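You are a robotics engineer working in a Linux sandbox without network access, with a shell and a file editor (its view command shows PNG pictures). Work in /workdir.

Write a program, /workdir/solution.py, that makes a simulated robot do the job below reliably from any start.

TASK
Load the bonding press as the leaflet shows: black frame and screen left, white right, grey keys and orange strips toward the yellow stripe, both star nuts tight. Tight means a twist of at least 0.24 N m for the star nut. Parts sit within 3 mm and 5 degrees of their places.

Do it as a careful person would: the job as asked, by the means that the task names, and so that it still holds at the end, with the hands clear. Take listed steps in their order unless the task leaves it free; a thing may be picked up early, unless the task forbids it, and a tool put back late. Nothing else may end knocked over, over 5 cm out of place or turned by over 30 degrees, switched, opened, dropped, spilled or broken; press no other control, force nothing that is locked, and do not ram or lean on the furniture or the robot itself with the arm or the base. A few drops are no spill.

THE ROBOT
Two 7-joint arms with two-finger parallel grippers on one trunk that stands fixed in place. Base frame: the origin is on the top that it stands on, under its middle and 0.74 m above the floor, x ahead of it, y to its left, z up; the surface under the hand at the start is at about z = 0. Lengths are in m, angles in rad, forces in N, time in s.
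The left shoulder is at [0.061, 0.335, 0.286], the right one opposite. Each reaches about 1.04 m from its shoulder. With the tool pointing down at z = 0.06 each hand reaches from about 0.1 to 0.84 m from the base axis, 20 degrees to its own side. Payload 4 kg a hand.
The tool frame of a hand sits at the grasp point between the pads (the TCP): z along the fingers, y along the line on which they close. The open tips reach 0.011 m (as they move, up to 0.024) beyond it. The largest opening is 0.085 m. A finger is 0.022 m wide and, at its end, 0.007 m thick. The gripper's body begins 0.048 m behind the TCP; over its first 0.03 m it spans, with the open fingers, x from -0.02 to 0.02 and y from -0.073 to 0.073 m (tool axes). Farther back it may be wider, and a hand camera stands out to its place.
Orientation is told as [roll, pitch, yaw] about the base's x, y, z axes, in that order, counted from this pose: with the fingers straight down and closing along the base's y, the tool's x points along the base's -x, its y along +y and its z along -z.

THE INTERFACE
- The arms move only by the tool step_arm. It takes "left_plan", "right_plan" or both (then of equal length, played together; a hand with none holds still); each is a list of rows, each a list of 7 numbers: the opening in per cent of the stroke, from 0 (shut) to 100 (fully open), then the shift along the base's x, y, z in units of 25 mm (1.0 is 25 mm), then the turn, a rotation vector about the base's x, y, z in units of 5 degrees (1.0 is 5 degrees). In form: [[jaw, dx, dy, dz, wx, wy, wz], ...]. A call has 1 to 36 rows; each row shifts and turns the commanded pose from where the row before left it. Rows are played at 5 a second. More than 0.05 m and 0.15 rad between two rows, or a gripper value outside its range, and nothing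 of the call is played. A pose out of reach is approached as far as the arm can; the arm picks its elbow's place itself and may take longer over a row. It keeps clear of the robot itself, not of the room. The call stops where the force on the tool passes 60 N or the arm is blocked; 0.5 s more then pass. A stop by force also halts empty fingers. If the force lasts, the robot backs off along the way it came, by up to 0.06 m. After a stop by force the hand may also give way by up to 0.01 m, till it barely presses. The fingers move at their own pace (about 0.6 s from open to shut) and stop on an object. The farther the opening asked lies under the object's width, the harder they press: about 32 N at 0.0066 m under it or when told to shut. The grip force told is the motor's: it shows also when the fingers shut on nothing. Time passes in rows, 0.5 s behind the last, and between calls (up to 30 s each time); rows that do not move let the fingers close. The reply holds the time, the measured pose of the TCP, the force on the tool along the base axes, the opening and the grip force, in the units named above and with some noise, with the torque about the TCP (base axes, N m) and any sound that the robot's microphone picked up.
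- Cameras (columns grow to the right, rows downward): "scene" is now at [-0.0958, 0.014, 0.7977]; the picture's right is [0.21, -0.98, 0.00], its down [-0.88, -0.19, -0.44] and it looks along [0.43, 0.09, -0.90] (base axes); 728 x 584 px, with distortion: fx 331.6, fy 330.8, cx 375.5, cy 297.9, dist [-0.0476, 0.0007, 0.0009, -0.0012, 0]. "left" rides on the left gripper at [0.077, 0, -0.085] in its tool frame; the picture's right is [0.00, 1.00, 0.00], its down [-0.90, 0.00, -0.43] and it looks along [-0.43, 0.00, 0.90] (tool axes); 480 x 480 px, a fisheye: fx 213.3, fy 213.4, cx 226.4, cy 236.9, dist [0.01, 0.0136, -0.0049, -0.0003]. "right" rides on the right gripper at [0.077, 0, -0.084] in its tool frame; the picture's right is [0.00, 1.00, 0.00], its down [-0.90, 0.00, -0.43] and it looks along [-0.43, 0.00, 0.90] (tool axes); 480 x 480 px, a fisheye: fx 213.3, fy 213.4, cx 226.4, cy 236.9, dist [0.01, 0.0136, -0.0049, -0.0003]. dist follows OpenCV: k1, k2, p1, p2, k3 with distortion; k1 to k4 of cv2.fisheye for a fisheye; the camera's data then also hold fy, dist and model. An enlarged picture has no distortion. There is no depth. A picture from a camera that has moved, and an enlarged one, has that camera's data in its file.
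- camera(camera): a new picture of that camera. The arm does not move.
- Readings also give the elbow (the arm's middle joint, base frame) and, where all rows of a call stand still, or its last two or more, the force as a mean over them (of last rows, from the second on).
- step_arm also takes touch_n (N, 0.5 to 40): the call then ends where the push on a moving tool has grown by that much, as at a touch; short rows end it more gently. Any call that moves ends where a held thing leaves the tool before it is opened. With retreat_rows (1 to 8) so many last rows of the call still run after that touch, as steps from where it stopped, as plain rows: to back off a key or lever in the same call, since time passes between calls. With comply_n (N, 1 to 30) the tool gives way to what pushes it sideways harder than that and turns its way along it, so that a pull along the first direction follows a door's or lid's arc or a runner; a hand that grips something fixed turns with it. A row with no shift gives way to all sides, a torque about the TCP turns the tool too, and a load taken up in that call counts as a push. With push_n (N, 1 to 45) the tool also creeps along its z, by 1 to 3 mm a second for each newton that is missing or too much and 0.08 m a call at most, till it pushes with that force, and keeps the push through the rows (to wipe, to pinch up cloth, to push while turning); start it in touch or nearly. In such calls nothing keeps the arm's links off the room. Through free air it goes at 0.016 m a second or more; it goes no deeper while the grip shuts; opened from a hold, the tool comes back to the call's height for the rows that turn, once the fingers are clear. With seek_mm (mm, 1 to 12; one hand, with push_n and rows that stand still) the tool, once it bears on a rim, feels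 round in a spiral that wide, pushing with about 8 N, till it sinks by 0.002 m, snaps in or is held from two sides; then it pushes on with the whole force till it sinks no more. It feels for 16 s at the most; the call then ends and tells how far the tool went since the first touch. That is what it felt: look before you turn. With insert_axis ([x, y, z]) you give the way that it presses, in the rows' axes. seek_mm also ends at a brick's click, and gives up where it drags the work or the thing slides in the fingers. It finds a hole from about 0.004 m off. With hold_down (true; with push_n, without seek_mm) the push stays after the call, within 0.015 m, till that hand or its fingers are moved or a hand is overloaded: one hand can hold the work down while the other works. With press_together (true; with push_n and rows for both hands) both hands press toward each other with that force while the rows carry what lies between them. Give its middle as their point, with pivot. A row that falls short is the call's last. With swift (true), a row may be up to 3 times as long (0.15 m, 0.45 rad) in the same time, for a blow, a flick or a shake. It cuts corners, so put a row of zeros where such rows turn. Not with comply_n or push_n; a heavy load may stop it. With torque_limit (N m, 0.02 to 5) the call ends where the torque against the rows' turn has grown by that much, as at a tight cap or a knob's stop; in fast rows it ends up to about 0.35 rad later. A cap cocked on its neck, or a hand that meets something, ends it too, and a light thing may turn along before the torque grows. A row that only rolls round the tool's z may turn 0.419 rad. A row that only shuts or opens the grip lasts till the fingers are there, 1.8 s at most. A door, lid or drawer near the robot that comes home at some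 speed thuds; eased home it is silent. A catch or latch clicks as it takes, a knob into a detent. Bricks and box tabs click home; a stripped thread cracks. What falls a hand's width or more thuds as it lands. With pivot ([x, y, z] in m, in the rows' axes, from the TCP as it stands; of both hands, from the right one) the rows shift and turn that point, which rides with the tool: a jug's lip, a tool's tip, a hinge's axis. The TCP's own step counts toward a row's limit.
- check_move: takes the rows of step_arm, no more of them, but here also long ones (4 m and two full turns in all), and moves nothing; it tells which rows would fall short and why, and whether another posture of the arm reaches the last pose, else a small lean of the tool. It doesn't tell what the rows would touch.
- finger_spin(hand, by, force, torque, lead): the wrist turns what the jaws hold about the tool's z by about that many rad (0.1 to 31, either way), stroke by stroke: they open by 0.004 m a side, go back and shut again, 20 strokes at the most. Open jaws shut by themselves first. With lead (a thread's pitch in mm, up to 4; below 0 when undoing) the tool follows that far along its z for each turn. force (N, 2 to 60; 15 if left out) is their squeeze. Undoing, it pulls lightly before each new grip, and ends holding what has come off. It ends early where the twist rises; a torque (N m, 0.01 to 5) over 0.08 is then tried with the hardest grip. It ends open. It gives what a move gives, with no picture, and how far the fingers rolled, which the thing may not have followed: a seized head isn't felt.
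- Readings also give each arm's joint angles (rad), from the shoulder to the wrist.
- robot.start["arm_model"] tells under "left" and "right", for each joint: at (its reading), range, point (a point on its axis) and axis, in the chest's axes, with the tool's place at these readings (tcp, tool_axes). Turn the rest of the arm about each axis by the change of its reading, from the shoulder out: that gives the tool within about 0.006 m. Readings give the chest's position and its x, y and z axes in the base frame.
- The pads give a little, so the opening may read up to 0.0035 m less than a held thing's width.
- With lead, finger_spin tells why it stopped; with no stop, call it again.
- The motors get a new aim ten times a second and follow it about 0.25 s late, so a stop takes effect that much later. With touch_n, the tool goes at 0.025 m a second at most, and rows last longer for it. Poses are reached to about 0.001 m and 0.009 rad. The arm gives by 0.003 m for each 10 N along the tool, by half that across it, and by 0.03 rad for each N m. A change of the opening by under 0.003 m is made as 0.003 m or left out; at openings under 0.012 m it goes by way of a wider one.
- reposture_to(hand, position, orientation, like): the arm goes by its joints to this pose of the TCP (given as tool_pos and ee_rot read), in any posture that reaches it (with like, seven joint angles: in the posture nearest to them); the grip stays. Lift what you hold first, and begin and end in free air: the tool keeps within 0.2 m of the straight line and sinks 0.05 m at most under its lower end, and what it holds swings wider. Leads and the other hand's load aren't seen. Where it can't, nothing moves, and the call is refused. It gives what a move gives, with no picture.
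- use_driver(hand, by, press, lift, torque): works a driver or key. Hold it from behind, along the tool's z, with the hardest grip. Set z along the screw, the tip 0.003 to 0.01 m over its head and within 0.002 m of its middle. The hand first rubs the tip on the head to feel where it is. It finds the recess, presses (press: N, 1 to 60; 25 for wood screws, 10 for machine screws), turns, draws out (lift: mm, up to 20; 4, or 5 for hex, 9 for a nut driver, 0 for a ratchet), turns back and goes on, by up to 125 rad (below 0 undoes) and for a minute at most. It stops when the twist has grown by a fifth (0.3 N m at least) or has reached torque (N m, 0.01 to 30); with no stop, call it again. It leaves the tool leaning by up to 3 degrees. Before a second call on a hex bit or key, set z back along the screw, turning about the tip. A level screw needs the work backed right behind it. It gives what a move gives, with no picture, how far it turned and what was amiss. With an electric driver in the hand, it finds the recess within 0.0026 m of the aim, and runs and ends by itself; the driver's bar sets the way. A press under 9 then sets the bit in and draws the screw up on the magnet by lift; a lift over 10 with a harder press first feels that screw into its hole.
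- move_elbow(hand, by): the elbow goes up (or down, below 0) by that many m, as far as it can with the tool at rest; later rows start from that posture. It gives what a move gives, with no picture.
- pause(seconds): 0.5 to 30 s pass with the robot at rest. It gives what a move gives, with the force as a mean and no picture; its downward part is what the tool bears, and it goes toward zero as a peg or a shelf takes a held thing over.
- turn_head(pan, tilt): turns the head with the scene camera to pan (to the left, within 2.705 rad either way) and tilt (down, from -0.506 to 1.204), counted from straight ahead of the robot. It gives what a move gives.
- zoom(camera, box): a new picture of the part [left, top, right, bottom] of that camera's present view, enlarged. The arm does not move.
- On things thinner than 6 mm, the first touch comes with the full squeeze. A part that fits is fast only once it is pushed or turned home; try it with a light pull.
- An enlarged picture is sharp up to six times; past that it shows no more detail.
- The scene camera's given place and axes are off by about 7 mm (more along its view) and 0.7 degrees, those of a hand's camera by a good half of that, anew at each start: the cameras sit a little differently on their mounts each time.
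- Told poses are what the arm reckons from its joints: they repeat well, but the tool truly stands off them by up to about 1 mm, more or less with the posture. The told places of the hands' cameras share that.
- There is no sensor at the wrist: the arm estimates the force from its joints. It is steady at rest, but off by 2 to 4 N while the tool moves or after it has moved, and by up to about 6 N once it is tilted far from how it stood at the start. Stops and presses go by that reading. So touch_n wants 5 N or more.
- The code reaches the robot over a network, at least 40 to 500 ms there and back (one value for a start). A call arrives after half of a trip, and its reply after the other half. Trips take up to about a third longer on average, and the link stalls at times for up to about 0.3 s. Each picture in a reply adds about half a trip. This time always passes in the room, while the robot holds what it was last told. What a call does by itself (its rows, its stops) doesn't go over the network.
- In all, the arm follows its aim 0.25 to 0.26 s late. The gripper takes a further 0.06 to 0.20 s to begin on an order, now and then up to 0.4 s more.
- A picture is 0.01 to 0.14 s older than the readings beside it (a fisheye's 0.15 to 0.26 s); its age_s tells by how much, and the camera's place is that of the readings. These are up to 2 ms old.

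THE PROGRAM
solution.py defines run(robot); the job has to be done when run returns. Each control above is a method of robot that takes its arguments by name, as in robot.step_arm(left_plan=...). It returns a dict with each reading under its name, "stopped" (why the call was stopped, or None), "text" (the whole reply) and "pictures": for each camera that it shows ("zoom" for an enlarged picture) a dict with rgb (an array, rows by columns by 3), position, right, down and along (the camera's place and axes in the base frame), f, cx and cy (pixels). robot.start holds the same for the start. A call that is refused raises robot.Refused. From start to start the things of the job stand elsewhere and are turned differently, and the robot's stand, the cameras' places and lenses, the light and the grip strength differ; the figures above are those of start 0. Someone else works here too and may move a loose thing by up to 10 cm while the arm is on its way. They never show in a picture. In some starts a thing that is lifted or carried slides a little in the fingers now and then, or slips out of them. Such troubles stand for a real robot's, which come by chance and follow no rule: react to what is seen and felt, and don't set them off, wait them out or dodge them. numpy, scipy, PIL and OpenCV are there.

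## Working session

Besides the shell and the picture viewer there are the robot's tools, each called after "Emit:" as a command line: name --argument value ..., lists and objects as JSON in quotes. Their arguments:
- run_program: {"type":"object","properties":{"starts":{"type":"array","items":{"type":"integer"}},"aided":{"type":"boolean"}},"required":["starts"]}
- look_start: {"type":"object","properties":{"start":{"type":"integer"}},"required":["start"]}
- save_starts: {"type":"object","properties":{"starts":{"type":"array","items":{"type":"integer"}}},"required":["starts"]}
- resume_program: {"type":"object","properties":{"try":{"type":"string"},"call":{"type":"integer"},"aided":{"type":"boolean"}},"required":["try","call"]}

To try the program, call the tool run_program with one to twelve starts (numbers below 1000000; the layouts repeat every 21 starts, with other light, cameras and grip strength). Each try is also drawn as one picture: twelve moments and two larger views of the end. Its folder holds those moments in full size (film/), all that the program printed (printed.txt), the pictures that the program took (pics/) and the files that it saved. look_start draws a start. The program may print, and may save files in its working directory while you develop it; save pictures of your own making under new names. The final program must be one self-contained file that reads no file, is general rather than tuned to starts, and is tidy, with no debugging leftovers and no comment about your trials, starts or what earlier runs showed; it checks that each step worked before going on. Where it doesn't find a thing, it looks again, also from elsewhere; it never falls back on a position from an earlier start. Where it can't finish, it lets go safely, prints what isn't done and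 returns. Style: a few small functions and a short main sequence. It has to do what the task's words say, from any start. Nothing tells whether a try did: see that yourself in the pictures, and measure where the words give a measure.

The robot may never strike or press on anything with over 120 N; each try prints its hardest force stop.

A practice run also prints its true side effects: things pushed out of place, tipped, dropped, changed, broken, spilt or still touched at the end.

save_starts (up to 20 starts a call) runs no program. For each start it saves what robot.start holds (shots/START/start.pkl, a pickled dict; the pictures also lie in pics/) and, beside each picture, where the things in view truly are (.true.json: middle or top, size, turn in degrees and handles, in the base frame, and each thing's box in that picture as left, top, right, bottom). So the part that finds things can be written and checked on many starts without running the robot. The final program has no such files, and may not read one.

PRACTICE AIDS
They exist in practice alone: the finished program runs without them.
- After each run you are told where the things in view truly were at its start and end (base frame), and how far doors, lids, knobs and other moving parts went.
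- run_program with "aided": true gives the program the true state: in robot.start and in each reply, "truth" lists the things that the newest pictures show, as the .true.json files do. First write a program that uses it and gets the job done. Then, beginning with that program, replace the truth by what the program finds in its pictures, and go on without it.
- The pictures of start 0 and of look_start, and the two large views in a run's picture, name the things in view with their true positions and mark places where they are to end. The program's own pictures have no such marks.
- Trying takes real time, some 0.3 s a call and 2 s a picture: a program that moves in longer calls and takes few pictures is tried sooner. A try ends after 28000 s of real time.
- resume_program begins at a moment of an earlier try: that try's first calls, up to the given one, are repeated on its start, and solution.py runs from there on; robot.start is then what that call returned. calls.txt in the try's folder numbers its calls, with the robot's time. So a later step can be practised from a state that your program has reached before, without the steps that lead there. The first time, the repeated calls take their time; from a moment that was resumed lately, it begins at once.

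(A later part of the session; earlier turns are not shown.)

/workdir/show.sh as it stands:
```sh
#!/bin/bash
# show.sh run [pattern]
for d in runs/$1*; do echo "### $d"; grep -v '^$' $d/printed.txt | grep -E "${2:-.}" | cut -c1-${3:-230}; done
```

```bash
cd /workdir && ./show.sh 007 . 420 | sed -n '14,260p' | grep -v "choose\|pick ->" | cut -c1-330
```

```text
 [82] detect right bar -> [[428.29  36.86   0.18  91.93   0.56  -0.73]] q=0.68/6 #30
== mould 1 at call [131.4, 82]
 [87] look_at <mould [211.63 513.59   0.39 168.35  -0.     0.12]> -> view q=0.94/1 #31
 [90] look_at <mould [211.87 513.25   0.57 168.35   0.1   -0.09]> -> view q=0.91/1 #32
      jaws 48: width 56.0 squeeze 32.4 z 24.2 F [0.3, 1.4, 1.5]
 [98] in_hand -> [[   1.49    0.41   24.09 -179.92  -15.15  179.91], view] q=0.84/1 #33
 [100] sight <press [257.5  49.6   0.   -0.    0.    0. ]> -> [257.8   50.     0.41  -0.34   0.03   0.01] q=0.74/1 #34
 [103] in_hand -> [[   1.61    0.39   24.1  -179.93  -15.    179.67], view] q=0.82/1 #35
 [105] sight <press [257.5  49.6   0.   -0.    0.    0. ]> -> [257.75  49.68   0.4   -0.07   0.04  -0.05] q=0.64/1 #36
mould stops -0.1 mm over its seat
 [107] set_in -> True
      jaws 62: width 62.4 squeeze 0.1 z 39.9 F [1.4, 1.5, 0.5]
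 [112] look_at <mould [257.64 102.02  16.21 179.92  -0.18  -0.07]> -> view q=0.70/1 #37
 [114] sight <press [257.5  49.6   0.   -0.    0.    0. ]> -> [257.29  49.96   0.29  -0.23   0.1    0.05] q=0.73/1 #38
mould lies [ 0.11  0.08 -0.12  0.14  0.08  0.02]
== mould -1 at call [181.2, 114]
 [120] look_at <mould [ 250.97 -404.62    0.1   175.91   -0.16    0.25]> -> view q=0.91/1 #39
 [123] look_at <mould [ 250.92 -404.47    0.17  175.93   -0.16    0.01]> -> view q=0.90/1 #40
      jaws 48: width 56.0 squeeze 33.2 z 24.4 F [-0.8, 0.6, 3.2]
 [131] in_hand -> [[  1.13   0.3   24.91 180.   -14.51 179.93], view] q=0.74/1 #41
 [133] sight <press [257.5  49.6   0.   -0.    0.    0. ]> -> [258.48  49.96   0.07   0.11   0.02   0.02] q=0.53/1 #42
 [136] in_hand -> [[  1.14   0.32  24.87 179.99 -14.52 179.86], view] q=0.78/1 #43
 [138] sight <press [257.5  49.6   0.   -0.    0.    0. ]> -> [258.64  49.86   0.08  -0.05   0.04   0.02] q=0.42/1 #44
mould stops 0.3 mm over its seat
 [140] set_in -> True
      jaws 62: width 62.4 squeeze 0.2 z 40.6 F [-0.9, -0.5, 0.7]
 [145] look_at <mould [ 258.29   -2.35   15.7  -179.79   -0.38    0.09]> -> view q=0.75/1 #45
 [147] sight <press [257.5  49.6   0.   -0.    0.    0. ]> -> [258.35  50.06   0.04   0.09   0.17  -0.08] q=0.80/1 #46
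mould lies [-0.18 -0.43 -0.42  0.13  0.2  -0.02]
== black frame 1 at call [234.7, 147]
 [152] look_at <black frame [229.78 255.71  14.18   2.93   0.    -0.07]> -> view q=1.00/1 #47
 [155] look_at <black frame [229.75 256.1   14.78   2.93  -0.04  -0.07]> -> view q=0.99/1 #48
      jaws 50: width 57.9 squeeze 33.4 z 32.9 F [0.0, 0.3, 1.8]
 [163] in_hand -> [[  0.55   0.44  17.98  -0.03  -0.27 179.38], view] q=0.96/1 #49
 [163] sight <mould [257.64 102.02  16.21  -0.08   0.18   0.07]> -> [257.64 102.02  16.21  -0.08   0.18   0.07] q=0.32/1 #49
 [166] in_hand -> [[  0.61   0.47  17.99  -0.09  -0.37 179.34], view] q=0.96/1 #50
 [166] sight <mould [257.64 102.02  16.21  -0.08   0.18   0.07]> -> [258.31 101.62  16.18   0.11   0.2    0.07] q=0.68/1 #50
black frame stops 0.6 mm over its seat
 [168] set_in -> True
      jaws 64: width 64.0 squeeze 0.1 z 42.7 F [0.4, -1.2, 2.4]
 [173] look_at <black frame [258.01 101.79  24.57   0.16  -0.25   0.12]> -> view q=0.99/1 #51
 [173] sight <mould [257.64 102.02  16.21  -0.08   0.18   0.07]> -> [258.46 101.63  16.09   0.15   0.25   0.07] q=0.81/1 #51
black frame lies [-0.48  0.18  0.48  0.01 -0.5   0.05]
== white frame -1 at call [278.3, 173]
 [180] look_at <white frame [ 224.08  349.76   14.34 -177.17   -0.15   -0.42]> -> view q=0.80/1 #52
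 [183] look_at <white frame [ 224.33  349.82   14.89 -177.26    0.09    0.08]> -> view q=0.80/1 #53
      jaws 50: width 57.9 squeeze 33.0 z 34.4 F [1.1, 0.1, 0.7]
 [192] in_hand -> [[  -0.01    0.57   20.35  179.64  -15.02 -179.91], view] q=0.77/1 #54
 [192] sight <mould [258.29  -2.35  15.7    0.21   0.38  -0.09]> -> [258.51  -0.8   16.02  -0.27   0.4   -0.1 ] q=0.41/1 #54
 [195] in_hand -> [[ -0.03   0.57  20.37 179.63 -15.   179.97], view] q=0.77/1 #55
 [195] sight <mould [258.29  -2.35  15.7    0.21   0.38  -0.09]> -> [258.53  -1.12  16.23  -0.25   0.37  -0.09] q=0.64/1 #55
white frame stops 0.8 mm over its seat
 [197] set_in -> True
      jaws 64: width 64.3 squeeze 0.1 z 44.7 F [0.7, 0.3, -1.0]
 [202] look_at <white frame [258.45  -1.24  24.21  -0.16   0.1    0.12]> -> view q=0.85/1 #56
 [202] sight <mould [258.29  -2.35  15.7    0.21   0.38  -0.09]> -> [257.8   -0.96  16.27  -0.19   0.24  -0.09] q=0.79/1 #56
white frame lies [ 0.62 -0.29 -0.06  0.03 -0.14  0.21]
== black screen 1 at call [336.1, 202]
 [208] look_at <black screen [ 370.46  357.27   14.2  -177.25    0.03   -0.41]> -> view q=0.87/1 #57
 [211] look_at <black screen [ 370.78  357.17   14.57 -177.17    0.09   -0.16]> -> view q=0.90/1 #58
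      jaws 51: width 54.7 squeeze 19.4 z 34.7 F [-0.6, 0.7, -1.3]
 [220] in_hand -> [[  -0.61    0.57   20.32 -179.75    0.    179.71], view] q=0.90/1 #59
 [220] sight <mould [257.64 102.02  16.21  -0.08   0.18   0.07]> -> [258.57 103.03  16.28  -0.12   0.15   0.07] q=0.72/1 #59
 [223] in_hand -> [[  -0.59    0.6    20.26 -179.8    -0.    179.68], view] q=0.89/1 #60
 [223] sight <mould [257.64 102.02  16.21  -0.08   0.18   0.07]> -> [258.43 103.2   16.22  -0.01   0.16   0.05] q=0.53/1 #60
black screen stops 0.6 mm over its seat
 [225] set_in -> True
      jaws 61: width 61.1 squeeze 0.0 z 50.3 F [0.3, 1.1, 0.7]
 [230] look_at <black screen [257.91 102.91  30.17   0.03   0.43   0.11]> -> view q=0.93/1 #61
 [230] sight <mould [257.64 102.02  16.21  -0.08   0.18   0.07]> -> [258.67 102.98  16.32  -0.1    0.12   0.02] q=0.88/1 #61
black screen lies [-0.3  -0.25  0.85  0.12  0.31  0.1 ]
== white screen -1 at call [391.7, 230]
 [236] look_at <white screen [375.45 263.43  14.49   2.74  -0.09  -0.08]> -> view q=0.96/1 #62
 [239] look_at <white screen [375.33 263.27  14.53   2.77   0.04  -0.1 ]> -> view q=0.98/1 #63
      jaws 51: width 51.5 squeeze 0.4 z 37.9 F [2.4, 0.8, 4.5]
      jaws 65: width 65.3 squeeze 0.1 z 38.2 F [1.4, 1.2, -1.3]
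 [248] look_at <white screen [375.14 262.83  14.49   2.8   -0.06   0.09]> -> view q=1.00/1 #64
 [251] look_at <white screen [375.31 263.01  14.47   2.81  -0.27  -0.12]> -> view q=0.98/1 #65
      jaws 51: width 55.0 squeeze 19.2 z 34.9 F [1.1, 1.5, 0.3]
 [259] in_hand -> [[  -1.68    0.52   20.38   -0.17   -5.59 -179.62], view] q=0.89/1 #66
 [259] sight <mould [258.29  -2.35  15.7    0.21   0.38  -0.09]> -> [257.41  -2.38  16.18  -0.18   0.36  -0.09] q=0.61/1 #66
 [262] in_hand -> [[  -1.71    0.57   20.33   -0.2    -5.47 -179.53], view] q=0.93/1 #67
 [262] sight <mould [258.29  -2.35  15.7    0.21   0.38  -0.09]> -> [257.38  -2.38  16.39  -0.27   0.33  -0.08] q=0.56/1 #67
white screen stops 1.4 mm over its seat
 [264] set_in -> True
      jaws 61: width 61.1 squeeze 0.1 z 51.1 F [0.8, -0.1, 0.6]
 [269] look_at <white screen [257.69  -2.04  29.56  -0.01   0.03   0.13]> -> view q=0.95/1 #68
 [269] sight <mould [258.29  -2.35  15.7    0.21   0.38  -0.09]> -> [257.09  -2.36  16.16  -0.11   0.3   -0.1 ] q=0.83/1 #68
white screen lies [-0.09  0.59  0.4   0.07 -0.28  0.23]
== pad 1 at call [460.0, 269]
 [274] look_at <pad [ 208.48 -162.88   14.21  165.88    0.19   -1.96]> -> view q=0.92/1 #69
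 [277] look_at <pad [ 208.53 -162.8    14.44  165.87    0.06    0.15]> -> view q=1.00/1 #70
      jaws 53: width 57.0 squeeze 20.1 z 34.0 F [1.3, 1.3, 0.5]
 [285] in_hand -> [[  -0.24    0.62   19.58 -179.99   -0.14 -179.96], view] q=0.86/1 #71
 [285] sight <mould [257.64 102.02  16.21  -0.08   0.18   0.07]> -> [257.86 102.19  16.23  -0.04   0.17   0.07] q=0.37/1 #71
 [288] in_hand -> [[  -0.12    0.66   19.42 -179.95   -0.31  179.79], view] q=0.90/1 #72
 [288] sight <mould [257.64 102.02  16.21  -0.08   0.18   0.07]> -> [257.85 101.81  16.28   0.03   0.17   0.07] q=0.42/1 #72
pad stops -0.2 mm over its seat
 [290] set_in -> True
      jaws 63: width 63.4 squeeze 0.1 z 51.5 F [0.6, 0.9, 0.0]
 [295] look_at <pad [ 258.31  101.72   32.86 -179.85   -0.54    0.28]> -> view q=0.89/1 #73
 [295] sight <mould [257.64 102.02  16.21  -0.08   0.18   0.07]> -> [256.37 102.14  16.08  -0.05   0.12   0.07] q=0.61/1 #73
pad lies [ 1.91 -0.4  -0.22  0.2   0.42 -0.35]
== pad -1 at call [501.5, 295]
 [302] look_at <pad [ 186.09 -254.22   13.99  166.04   -0.03   -1.54]> -> view q=0.95/1 #74
 [305] look_at <pad [ 186.2  -253.96   14.08  166.02    0.05    0.19]> -> view q=1.00/1 #75
      jaws 53: width 57.0 squeeze 19.0 z 36.6 F [-0.3, 0.1, 1.5]
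 [313] in_hand -> [[   1.96    0.39   24.88  179.57  -29.55 -179.61], view] q=0.89/1 #76
 [313] sight <mould [258.29  -2.35  15.7    0.21   0.38  -0.09]> -> [258.29  -2.35  15.7    0.21   0.38  -0.09] q=0.23/1 #76
 [316] in_hand -> [[   1.75    0.38   24.91  179.58  -29.46 -179.65], view] q=0.94/1 #77
 [316] sight <mould [258.29  -2.35  15.7    0.21   0.38  -0.09]> -> [258.29  -2.35  15.7    0.21   0.38  -0.09] q=0.27/1 #77
pad stops 3.8 mm over its seat
 [321] in_hand -> [[   2.6     0.31   25.18  179.63  -32.98 -179.54], view] q=0.90/1 #78
 [321] sight <mould [258.29  -2.35  15.7    0.21   0.38  -0.09]> -> [258.29  -2.35  15.7    0.21   0.38  -0.09] q=0.25/1 #78
 [324] in_hand -> [[   2.33    0.4    25.33  179.54  -32.99 -179.65], view] q=0.93/1 #79
 [324] sight <mould [258.29  -2.35  15.7    0.21   0.38  -0.09]> -> [258.29  -2.35  15.7    0.21   0.38  -0.09] q=0.17/1 #79
pad stops -0.4 mm over its seat
 [326] set_in -> True
      jaws 63: width 63.4 squeeze 0.0 z 54.7 F [-0.2, -0.8, 0.8]
 [331] look_at <pad [ 258.35   -1.77   32.09 -179.88   -0.39    0.4 ]> -> view q=0.98/1 #80
 [331] sight <mould [258.29  -2.35  15.7    0.21   0.38  -0.09]> -> [258.69  -2.47  15.38   0.14   0.31  -0.11] q=0.73/1 #80
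pad lies [-0.43  0.66 -0.29 -0.02  0.08 -0.28]
== block 1 at call [561.4, 331]
 [336] look_at <block [ 373.42 -174.21    0.46    1.     -0.15    2.8 ]> -> view q=0.88/1 #81
 [339] look_at <block [ 373.26 -174.32    1.55    0.85    0.17    2.53]> -> view q=0.90/1 #82
      jaws 16: width 24.0 squeeze 34.0 z 34.9 F [-0.5, 0.7, 2.3]
 [347] in_hand -> [[ -0.43   0.94  33.31   0.07  -0.27 179.87], view] q=0.93/1 #83
 [347] sight <mould [257.64 102.02  16.21  -0.08   0.18   0.07]> -> [258.14 101.51  16.03   0.38   0.2    0.07] q=0.38/1 #83
 [350] in_hand -> [[ -0.53   0.85  33.09   0.15  -0.14 179.86], view] q=0.88/1 #84
 [350] sight <mould [257.64 102.02  16.21  -0.08   0.18   0.07]> -> [258.37 101.75  15.75  -0.06   0.22   0.07] q=0.49/1 #84
block stops 1.8 mm over its seat
 [352] set_in -> True
      jaws 30: width 30.4 squeeze 0.0 z 72.9 F [-0.4, 0.3, 2.8]
 [357] look_at <block [259.07 102.63  38.69   0.22   0.65   0.07]> -> view q=0.93/1 #85
 [357] sight <mould [257.64 102.02  16.21  -0.08   0.18   0.07]> -> [257.89 101.71  15.57   0.13   0.18   0.05] q=0.78/1 #85
block lies [1.11 0.94 1.12 0.09 0.48 0.02]
== block -1 at call [602.6, 357]
 [362] look_at <block [ 433.79 -295.64    0.33    6.62   -0.33    4.86]> -> view q=0.88/1 #86
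 [365] look_at <block [ 434.49 -295.59    1.14    6.79    0.33    4.85]> -> view q=0.82/1 #87
      jaws 16: width 24.3 squeeze 33.2 z 35.0 F [1.3, 0.5, 1.6]
 [373] in_hand -> [[ -1.84   1.76  33.84   0.13 -10.35 179.85], view] q=0.97/1 #88
 [373] sight <mould [258.29  -2.35  15.7    0.21   0.38  -0.09]> -> [258.29  -2.35  15.7    0.21   0.38  -0.09] q=0.32/1 #88
 [376] in_hand -> [[ -1.77   1.71  33.64   0.35 -10.42 179.82], view] q=1.00/1 #89
 [376] sight <mould [258.29  -2.35  15.7    0.21   0.38  -0.09]> -> [258.26  -1.6   15.5    0.01   0.36  -0.1 ] q=0.51/1 #89
block stops 1.2 mm over its seat
 [378] set_in -> True
      jaws 30: width 30.4 squeeze 0.1 z 71.6 F [0.1, -1.0, 1.0]
 [383] look_at <block [ 259.17   -1.4    38.78 -179.8     0.72   -0.  ]> -> view q=0.99/1 #90
 [383] sight <mould [258.29  -2.35  15.7    0.21   0.38  -0.09]> -> [258.3   -1.35  16.29   0.06   0.28  -0.09] q=0.82/1 #90
block lies [ 0.77 -0.08  0.5   0.14 -1.    0.09]
== bar 0 at call [648.5, 383]
 [388] look_at <bar [428.52  37.5   -0.05  92.     0.15  -0.73]> -> view q=0.51/27 #91
 [391] look_at <bar [428.56  37.6   -0.48  91.91   0.05   0.06]> -> view q=0.51/27 #92
      jaws 16: width 24.0 squeeze 33.9 z 27.1 F [0.1, -0.5, 0.7]
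 [400] in_hand -> [[ -0.57   0.15  26.87  -0.15  -1.2  179.7 ], view] q=0.61/30 #93
 [402] sight <press [257.5  49.6   0.   -0.    0.    0. ]> -> [257.89  49.74  -0.02   0.03  -0.03  -0.05] q=0.82/1 #95
 [407] in_hand -> [[ -1.01   0.25  26.57  -0.17  -0.94 179.73], view] q=0.60/30 #96
 [409] sight <press [257.5  49.6   0.   -0.    0.    0. ]> -> [257.94  50.02   0.08  -0.01  -0.02  -0.02] q=0.71/1 #98
bar stops 0.7 mm over its seat
 [411] set_in -> True
      jaws 30: width 30.4 squeeze 0.0 z 85.5 F [0.0, -0.2, 0.3]
 [416] look_at <bar [258.2   48.25  58.14  90.16  -0.12  -0.14]> -> view q=0.60/27 #99
 [418] sight <press [257.5  49.6   0.   -0.    0.    0. ]> -> [257.81  49.63  -0.12   0.05  -0.01  -0.01] q=0.77/1 #100
bar lies [-1.39 -0.39  0.26  0.11 -0.13 -0.13]
== nut 1 at call [708.4, 418]
 [425] look_at <nut [364.25 494.29   5.75  18.26  -0.53   0.2 ]> -> view q=0.92/1 #101
 [428] look_at <nut [364.06 494.59   4.54  18.13  -0.55   0.27]> -> view q=0.93/1 #102
      jaws 25: width 35.2 squeeze 29.7 z 34.6 F [0.2, 1.5, 2.0]
 [435] in_hand -> [[ -0.35   0.57  30.89  29.92  -0.34 179.99], view] q=0.96/1 #103
 [437] sight <press [257.5  49.6   0.   -0.    0.    0. ]> -> [257.25  49.52  -0.15  -0.03   0.01  -0.02] q=0.70/1 #104
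 [440] in_hand -> [[ -0.36   0.57  30.89  29.96  -0.27 179.96], view] q=0.89/1 #105
 [442] sight <press [257.5  49.6   0.   -0.    0.    0. ]> -> [257.03  49.53   0.14  -0.08   0.    -0.01] q=0.58/1 #106
nut stops 21.4 mm over its seat
 [447] in_hand -> [[ -0.33   0.58  30.9   29.89  -0.21 179.94], view] q=0.94/1 #107
 [449] sight <press [257.5  49.6   0.   -0.    0.    0. ]> -> [257.22  49.63  -0.04  -0.07  -0.     0.02] q=0.59/1 #108
 [452] in_hand -> [[  -0.49    0.55   31.01   30.08   -0.45 -180.  ], view] q=0.88/1 #109
 [454] sight <press [257.5  49.6   0.   -0.    0.    0. ]> -> [257.03  49.56   0.1   -0.1    0.01  -0.04] q=0.61/1 #110
nut stops 12.2 mm over its seat
 [456] set_in -> True
time_s: 830.6
left_tool_pos: [0.2581, 0.1726, 0.1102]
left_ee_rot: [-0.002, -0.01, -1.92]
left_wrist_force: [0.7, 0.9, 0.2]
left_mean force: [0.89, 0.71, -0.3]
left_torque: [-0.07, -0.04, 0.01]
left_grip_width: 0.0518
left_gripper_force: 0.0
left_joint angles: [-0.295, 0.981, -1.651, 2.367, 1.086, 1.201, 3.054]
left_elbow: [0.388, 0.4429, 0.5249]
right_tool_pos: [0.3202, -0.4403, 0.2501]
right_ee_rot: [0.002, -0.005, 3.138]
right_wrist_force: [0.4, 0.6, 1.2]
right_mean force: [0.45, 0.61, 1.23]
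right_torque: [0.08, 0.05, -0.08]
right_grip_width: 0.0483
right_gripper_force: 0.0
right_joint angles: [0.223, -0.003, 0.632, 2.059, 0.007, 1.089, 0.401]
right_elbow: [0.0639, -0.3362, 0.707]
chest position: [-0.0001, 0.0001, 0.2857]
chest axes: [[1.0, 0.0, 0.0], [0.0, 1.0, 0.0], [0.0, 0.0, 1.0]]
head pan, tilt: [-0.002, 1.101]
fingers rolled: 17.104
strokes: 6
time_s: 890.4
left_tool_pos: [0.2579, 0.1721, 0.1084]
left_ee_rot: [-0.01, -0.007, -1.914]
left_wrist_force: [0.8, 1.7, -0.4]
left_mean force: [0.69, 1.39, -0.41]
left_torque: [-0.11, 0.08, 0.16]
left_grip_width: 0.0528
left_gripper_force: 0.1
left_joint angles: [-0.29, 0.972, -1.628, 2.361, 1.08, 1.187, 3.063]
left_elbow: [0.3859, 0.4399, 0.528]
right_tool_pos: [0.3202, -0.4403, 0.25]
right_ee_rot: [0.002, -0.005, 3.138]
right_wrist_force: [0.4, 0.5, 1.0]
right_mean force: [0.36, 0.49, 0.98]
right_torque: [0.09, 0.04, -0.07]
right_grip_width: 0.0483
right_gripper_force: 0.1
right_joint angles: [0.223, -0.003, 0.632, 2.059, 0.007, 1.089, 0.401]
```

```bash
cd /workdir && ./show.sh 007 . 620 | sed -n '205,2000p' | grep -vE "^(right_|left_(elbow|joint|mean|gripper)|chest|head)" | sed -n '20,200p'; sed -n 452,475p runs/007_start15/calls.txt; python3 lg.py 007 a 3 1.3 1 102 105 106 109 111 139
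```

```text
left_grip_width: 0.0518
fingers rolled: 17.104
strokes: 6
time_s: 890.4
left_tool_pos: [0.2579, 0.1721, 0.1084]
left_ee_rot: [-0.01, -0.007, -1.914]
left_wrist_force: [0.8, 1.7, -0.4]
left_torque: [-0.11, 0.08, 0.16]
left_grip_width: 0.0528
fingers rolled: 12.566
strokes: 5
   STOP [944.2, 459] finger_spin the twist at the wrist rose to the torque asked for
time_s: 944.2
left_tool_pos: [0.2581, 0.1723, 0.1072]
left_ee_rot: [-0.005, 0.014, -0.197]
left_wrist_force: [-0.5, -0.9, -0.2]
left_torque: [0.3, -0.2, -0.06]
left_grip_width: 0.0518
fingers rolled: 8.308
strokes: 5
stopped: the twist at the wrist rose to the torque asked for
 [459] tighten -> True
      jaws 39: width 39.0 squeeze 0.1 z 107.2 F [-0.3, -0.8, -0.3]
 [464] look_at <nut [256.26 173.    74.85 153.05  -0.12   0.2 ]> -> view q=0.92/1 #111
 [466] sight <press [257.5  49.6   0.   -0.    0.    0. ]> -> [257.06  49.53  -0.22  -0.06   0.    -0.01] q=0.65/1 #112
nut lies [ -0.93   0.45   5.1  -26.89   0.13  -0.19]
 [466] choose <nut [256.26 173.    74.85 -26.95   0.12  -0.2 ]> -> <left cost 6 grip [  0.     0.    30.41 150.    -0.     0.  ] turn 0>
 [470] look_at <nut [258.17 170.23  75.46 -26.94  -0.07  -0.34]> -> view q=0.87/1 #113
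 [473] look_at <nut [258.05 170.15  74.41 -27.04  -0.01  -0.14]> -> view q=0.75/1 #114
      jaws 25: width 35.2 squeeze 30.1 z 105.4 F [1.9, 2.4, 0.4]
 [476] pick -> held
   STOP [976.0, 477] step_arm stopped in row 2 (left hand): the held thing left the tool; the commanded pose is now the measured one
 [477] set_in -> False
      jaws 39: width 39.0 squeeze 0.1 z 130.8 F [0.4, 1.0, 0.9]
 [482] look_at <nut [258.36 170.27  75.57 -26.83  -0.28  -0.23]> -> view q=0.89/1 #115
 [484] sight <press [257.5  49.6   0.   -0.    0.    0. ]> -> [257.58  49.85  -0.48  -0.07  -0.02   0.01] q=0.78/1 #116
nut lies [  0.66  -2.57   6.04 -26.76  -0.26  -0.25]
 [484] choose <nut [258.36 170.27  75.57 -26.83  -0.28  -0.23]> -> <left cost 5 grip [  0.     0.    30.41 150.    -0.     0.  ] turn 0>
 [487] look_at <nut [258.44 170.3   75.92 -26.93  -0.45  -0.4 ]> -> view q=0.86/1 #117
 [490] look_at <nut [258.35 170.32  74.53 -27.    -0.23  -0.1 ]> -> view q=0.78/1 #118
      jaws 25: width 35.2 squeeze 30.2 z 105.3 F [0.2, -1.5, 1.6]
 [493] pick -> held
   STOP [1000.9, 494] step_arm stopped in row 2 (left hand): the force on the tool passed its limit at 60 N (the readings are from after the stop); the commanded pose is now the measured one
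 [494] set_in -> False
      jaws 39: width 38.7 squeeze 0.1 z 113.1 F [1.8, 0.9, 0.7]
 [499] look_at <nut [258.58 170.29  75.38 -26.92  -0.4   -0.19]> -> view q=0.88/1 #119
 [501] sight <press [257.5  49.6   0.   -0.    0.    0. ]> -> [257.59  49.67  -0.19  -0.12  -0.03  -0.01] q=0.74/1 #120
nut lies [  0.77  -2.39   5.6  -26.8   -0.37  -0.2 ]
 [501] choose <nut [258.58 170.29  75.38 -26.92  -0.4   -0.19]> -> <left cost 6 grip [  0.     0.    30.41 150.    -0.     0.  ] turn 0>
 [504] look_at <nut [258.33 170.4   75.7  -26.97  -0.49  -0.28]> -> view q=0.87/1 #121
 [507] look_at <nut [258.34 170.22  74.61 -27.13  -0.31  -0.05]> -> view q=0.78/1 #122
      jaws 25: width 35.2 squeeze 31.2 z 105.0 F [2.6, 3.2, 0.7]
 [510] pick -> held
   STOP [1025.6, 511] step_arm stopped in row 2 (left hand): the held thing left the tool; the commanded pose is now the measured one
 [511] set_in -> False
      jaws 39: width 38.7 squeeze 0.0 z 129.8 F [0.7, 0.8, 0.4]
 [516] look_at <nut [258.18 170.22  75.91 -26.88  -0.37  -0.28]> -> view q=0.87/1 #123
 [518] sight <press [257.5  49.6   0.   -0.    0.    0. ]> -> [257.15  49.54  -0.34  -0.12   0.01   0.01] q=0.76/1 #124
nut lies [  0.76  -2.3    6.23 -26.77  -0.39  -0.28]
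 [518] choose <nut [258.18 170.22  75.91 -26.88  -0.37  -0.28]> -> <left cost 5 grip [  0.     0.    30.41 150.    -0.     0.  ] turn 0>
 [521] look_at <nut [258.5  170.27  75.55 -26.94  -0.45  -0.39]> -> view q=0.86/1 #125
 [524] look_at <nut [258.31 170.23  74.56 -27.07  -0.22  -0.2 ]> -> view q=0.74/1 #126
      jaws 25: width 35.2 squeeze 31.5 z 104.8 F [2.5, 4.4, 1.3]
 [527] pick -> held
   STOP [1050.0, 528] step_arm stopped in row 2 (left hand): the held thing left the tool; the commanded pose is now the measured one
 [528] set_in -> False
      jaws 39: width 38.7 squeeze 0.1 z 130.3 F [1.5, 1.3, -0.3]
 [533] look_at <nut [258.35 170.25  75.75 -26.94  -0.4   -0.34]> -> view q=0.87/1 #127
 [535] sight <press [257.5  49.6   0.   -0.    0.    0. ]> -> [257.43  49.5   -0.29  -0.09   0.03   0.01] q=0.75/1 #128
nut lies [  0.71  -2.23   6.02 -26.85  -0.42  -0.34]
 [535] choose <nut [258.35 170.25  75.75 -26.94  -0.4   -0.34]> -> <left cost 6 grip [  0.     0.    30.41 150.    -0.     0.  ] turn 0>
 [538] look_at <nut [258.32 170.34  75.93 -26.9   -0.42  -0.42]> -> view q=0.85/1 #129
 [541] look_at <nut [258.44 170.33  74.47 -26.99  -0.3   -0.12]> -> view q=0.77/1 #130
      jaws 25: width 35.2 squeeze 30.8 z 105.2 F [1.8, 2.4, 1.4]
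 [544] pick -> held
   STOP [1074.1, 545] step_arm stopped in row 2 (left hand): the held thing left the tool; the commanded pose is now the measured one
 [545] set_in -> False
      jaws 39: width 38.7 squeeze 0.2 z 131.2 F [0.4, 1.7, -0.1]
 [550] look_at <nut [258.11 170.27  75.62 -26.94  -0.39  -0.28]> -> view q=0.87/1 #131
 [552] sight <press [257.5  49.6   0.   -0.    0.    0. ]> -> [256.96  49.67  -0.25  -0.19   0.01   0.01] q=0.76/1 #132
nut lies [  0.74  -2.39   5.85 -26.75  -0.41  -0.29]
 [552] choose <nut [258.11 170.27  75.62 -26.94  -0.39  -0.28]> -> <left cost 6 grip [  0.     0.    30.41 150.    -0.     0.  ] turn 0>
 [555] look_at <nut [258.31 170.16  75.66 -26.95  -0.49  -0.31]> -> view q=0.85/1 #133
 [558] look_at <nut [258.53 170.12  74.54 -27.09  -0.4   -0.11]> -> view q=0.81/1 #134
      jaws 25: width 35.2 squeeze 31.3 z 105.1 F [1.6, 3.3, 0.0]
 [561] pick -> held
   STOP [1098.9, 562] step_arm stopped in row 2 (left hand): the held thing left the tool; the commanded pose is now the measured one
 [562] set_in -> False
      jaws 39: width 38.7 squeeze 0.0 z 130.3 F [0.4, 1.5, 0.3]
 [567] look_at <nut [258.19 170.18  75.6  -26.92  -0.42  -0.34]> -> view q=0.88/1 #135
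 [569] sight <press [257.5  49.6   0.   -0.    0.    0. ]> -> [257.17  49.46  -0.11  -0.2    0.    -0.01] q=0.76/1 #136
nut lies [  0.6   -2.3    5.75 -26.72  -0.41  -0.33]
 [569] choose <nut [258.19 170.18  75.6  -26.92  -0.42  -0.34]> -> <left cost 6 grip [  0.     0.    30.41 150.    -0.     0.  ] turn 0>
 [572] look_at <nut [258.28 170.17  75.73 -26.98  -0.54  -0.32]> -> view q=0.85/1 #137
 [575] look_at <nut [258.29 170.17  74.57 -27.05  -0.35  -0.12]> -> view q=0.77/1 #138
      jaws 25: width 35.2 squeeze 31.0 z 104.6 F [3.5, 3.3, 0.4]
 [578] pick -> held
   STOP [1124.2, 579] step_arm stopped in row 2 (left hand): the held thing left the tool; the commanded pose is now the measured one
 [579] set_in -> False
      jaws 39: width 38.7 squeeze 0.0 z 130.0 F [-0.6, 0.7, 1.2]
 [584] look_at <nut [258.19 170.33  75.71 -26.9   -0.38  -0.33]> -> view q=0.86/1 #139
 [586] sight <press [257.5  49.6   0.   -0.    0.    0. ]> -> [257.2   49.75  -0.41  -0.1    0.01   0.04] q=0.76/1 #140
nut lies [  0.75  -2.37   6.04 -26.8   -0.41  -0.35]
CRASH Traceback (most recent call last):
  File "solution.py", line 968, in run
    try: _run0(_Proxy(robot))
         ~~~~~^^^^^^^^^^^^^^^
  File "solution.py", line 884, in run
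    install(bench, kind, side)
    ~~~~~~~^^^^^^^^^^^^^^^^^^^
  File "solution.py", line 954, in install
    _inst0(bench, kind, side)
    ~~~~~~^^^^^^^^^^^^^^^^^^^
  File "solution.py", line 863, in install
    raise GiveUp(f"the {kind.name} can't be brought to its place")
<run_path>.GiveUp: the nut can't be brought to its place
END [1132.2, 586] real 452 s cpu 24
452 759.4 s zoom
453 760.8 s pause
454 761.1 s camera
455 762.4 s step_arm
456 765.1 s step_arm
457 830.6 s finger_spin
458 890.4 s finger_spin
459 944.2 s finger_spin
460 945.9 s step_arm
461 947.7 s step_arm
462 949.4 s step_arm
463 950.8 s pause
464 951.1 s zoom
465 952.6 s pause
466 952.8 s camera
467 958.1 s step_arm
468 961.4 s reposture_to
469 962.7 s pause
470 963.1 s zoom
471 966.9 s step_arm
472 968.2 s pause
473 968.5 s zoom
474 969.8 s step_arm
475 973.2 s step_arm
```

View /workdir/view/a.png

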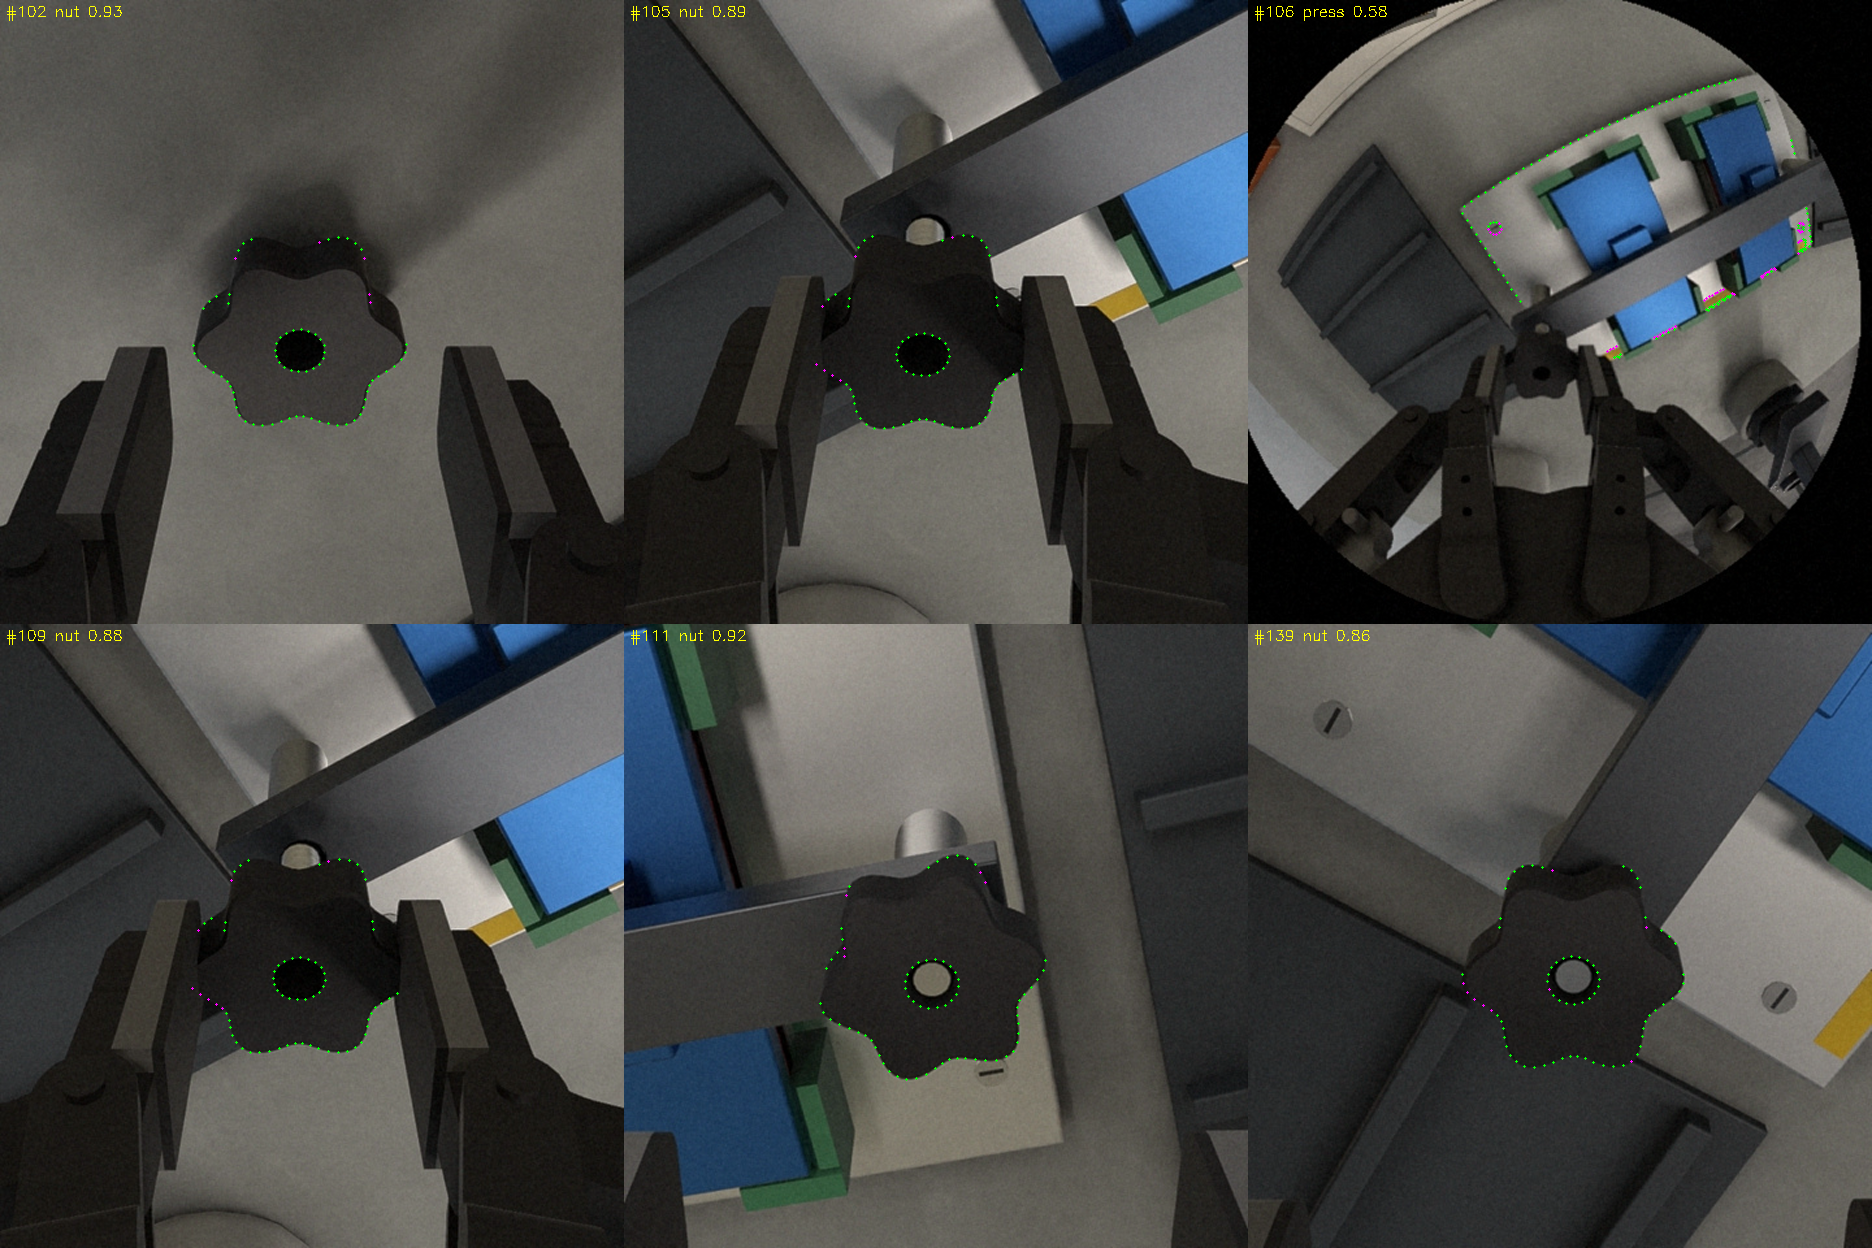

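```bash
cd /workdir && python3 lg.py 007 a 4 1.0 1 49 54 59 66 71 73 76 80 82 83 85 87 && python3 lg.py 007 b 3 1.3 1 91 93 94 96 99 70
```

```text
(no output)
```

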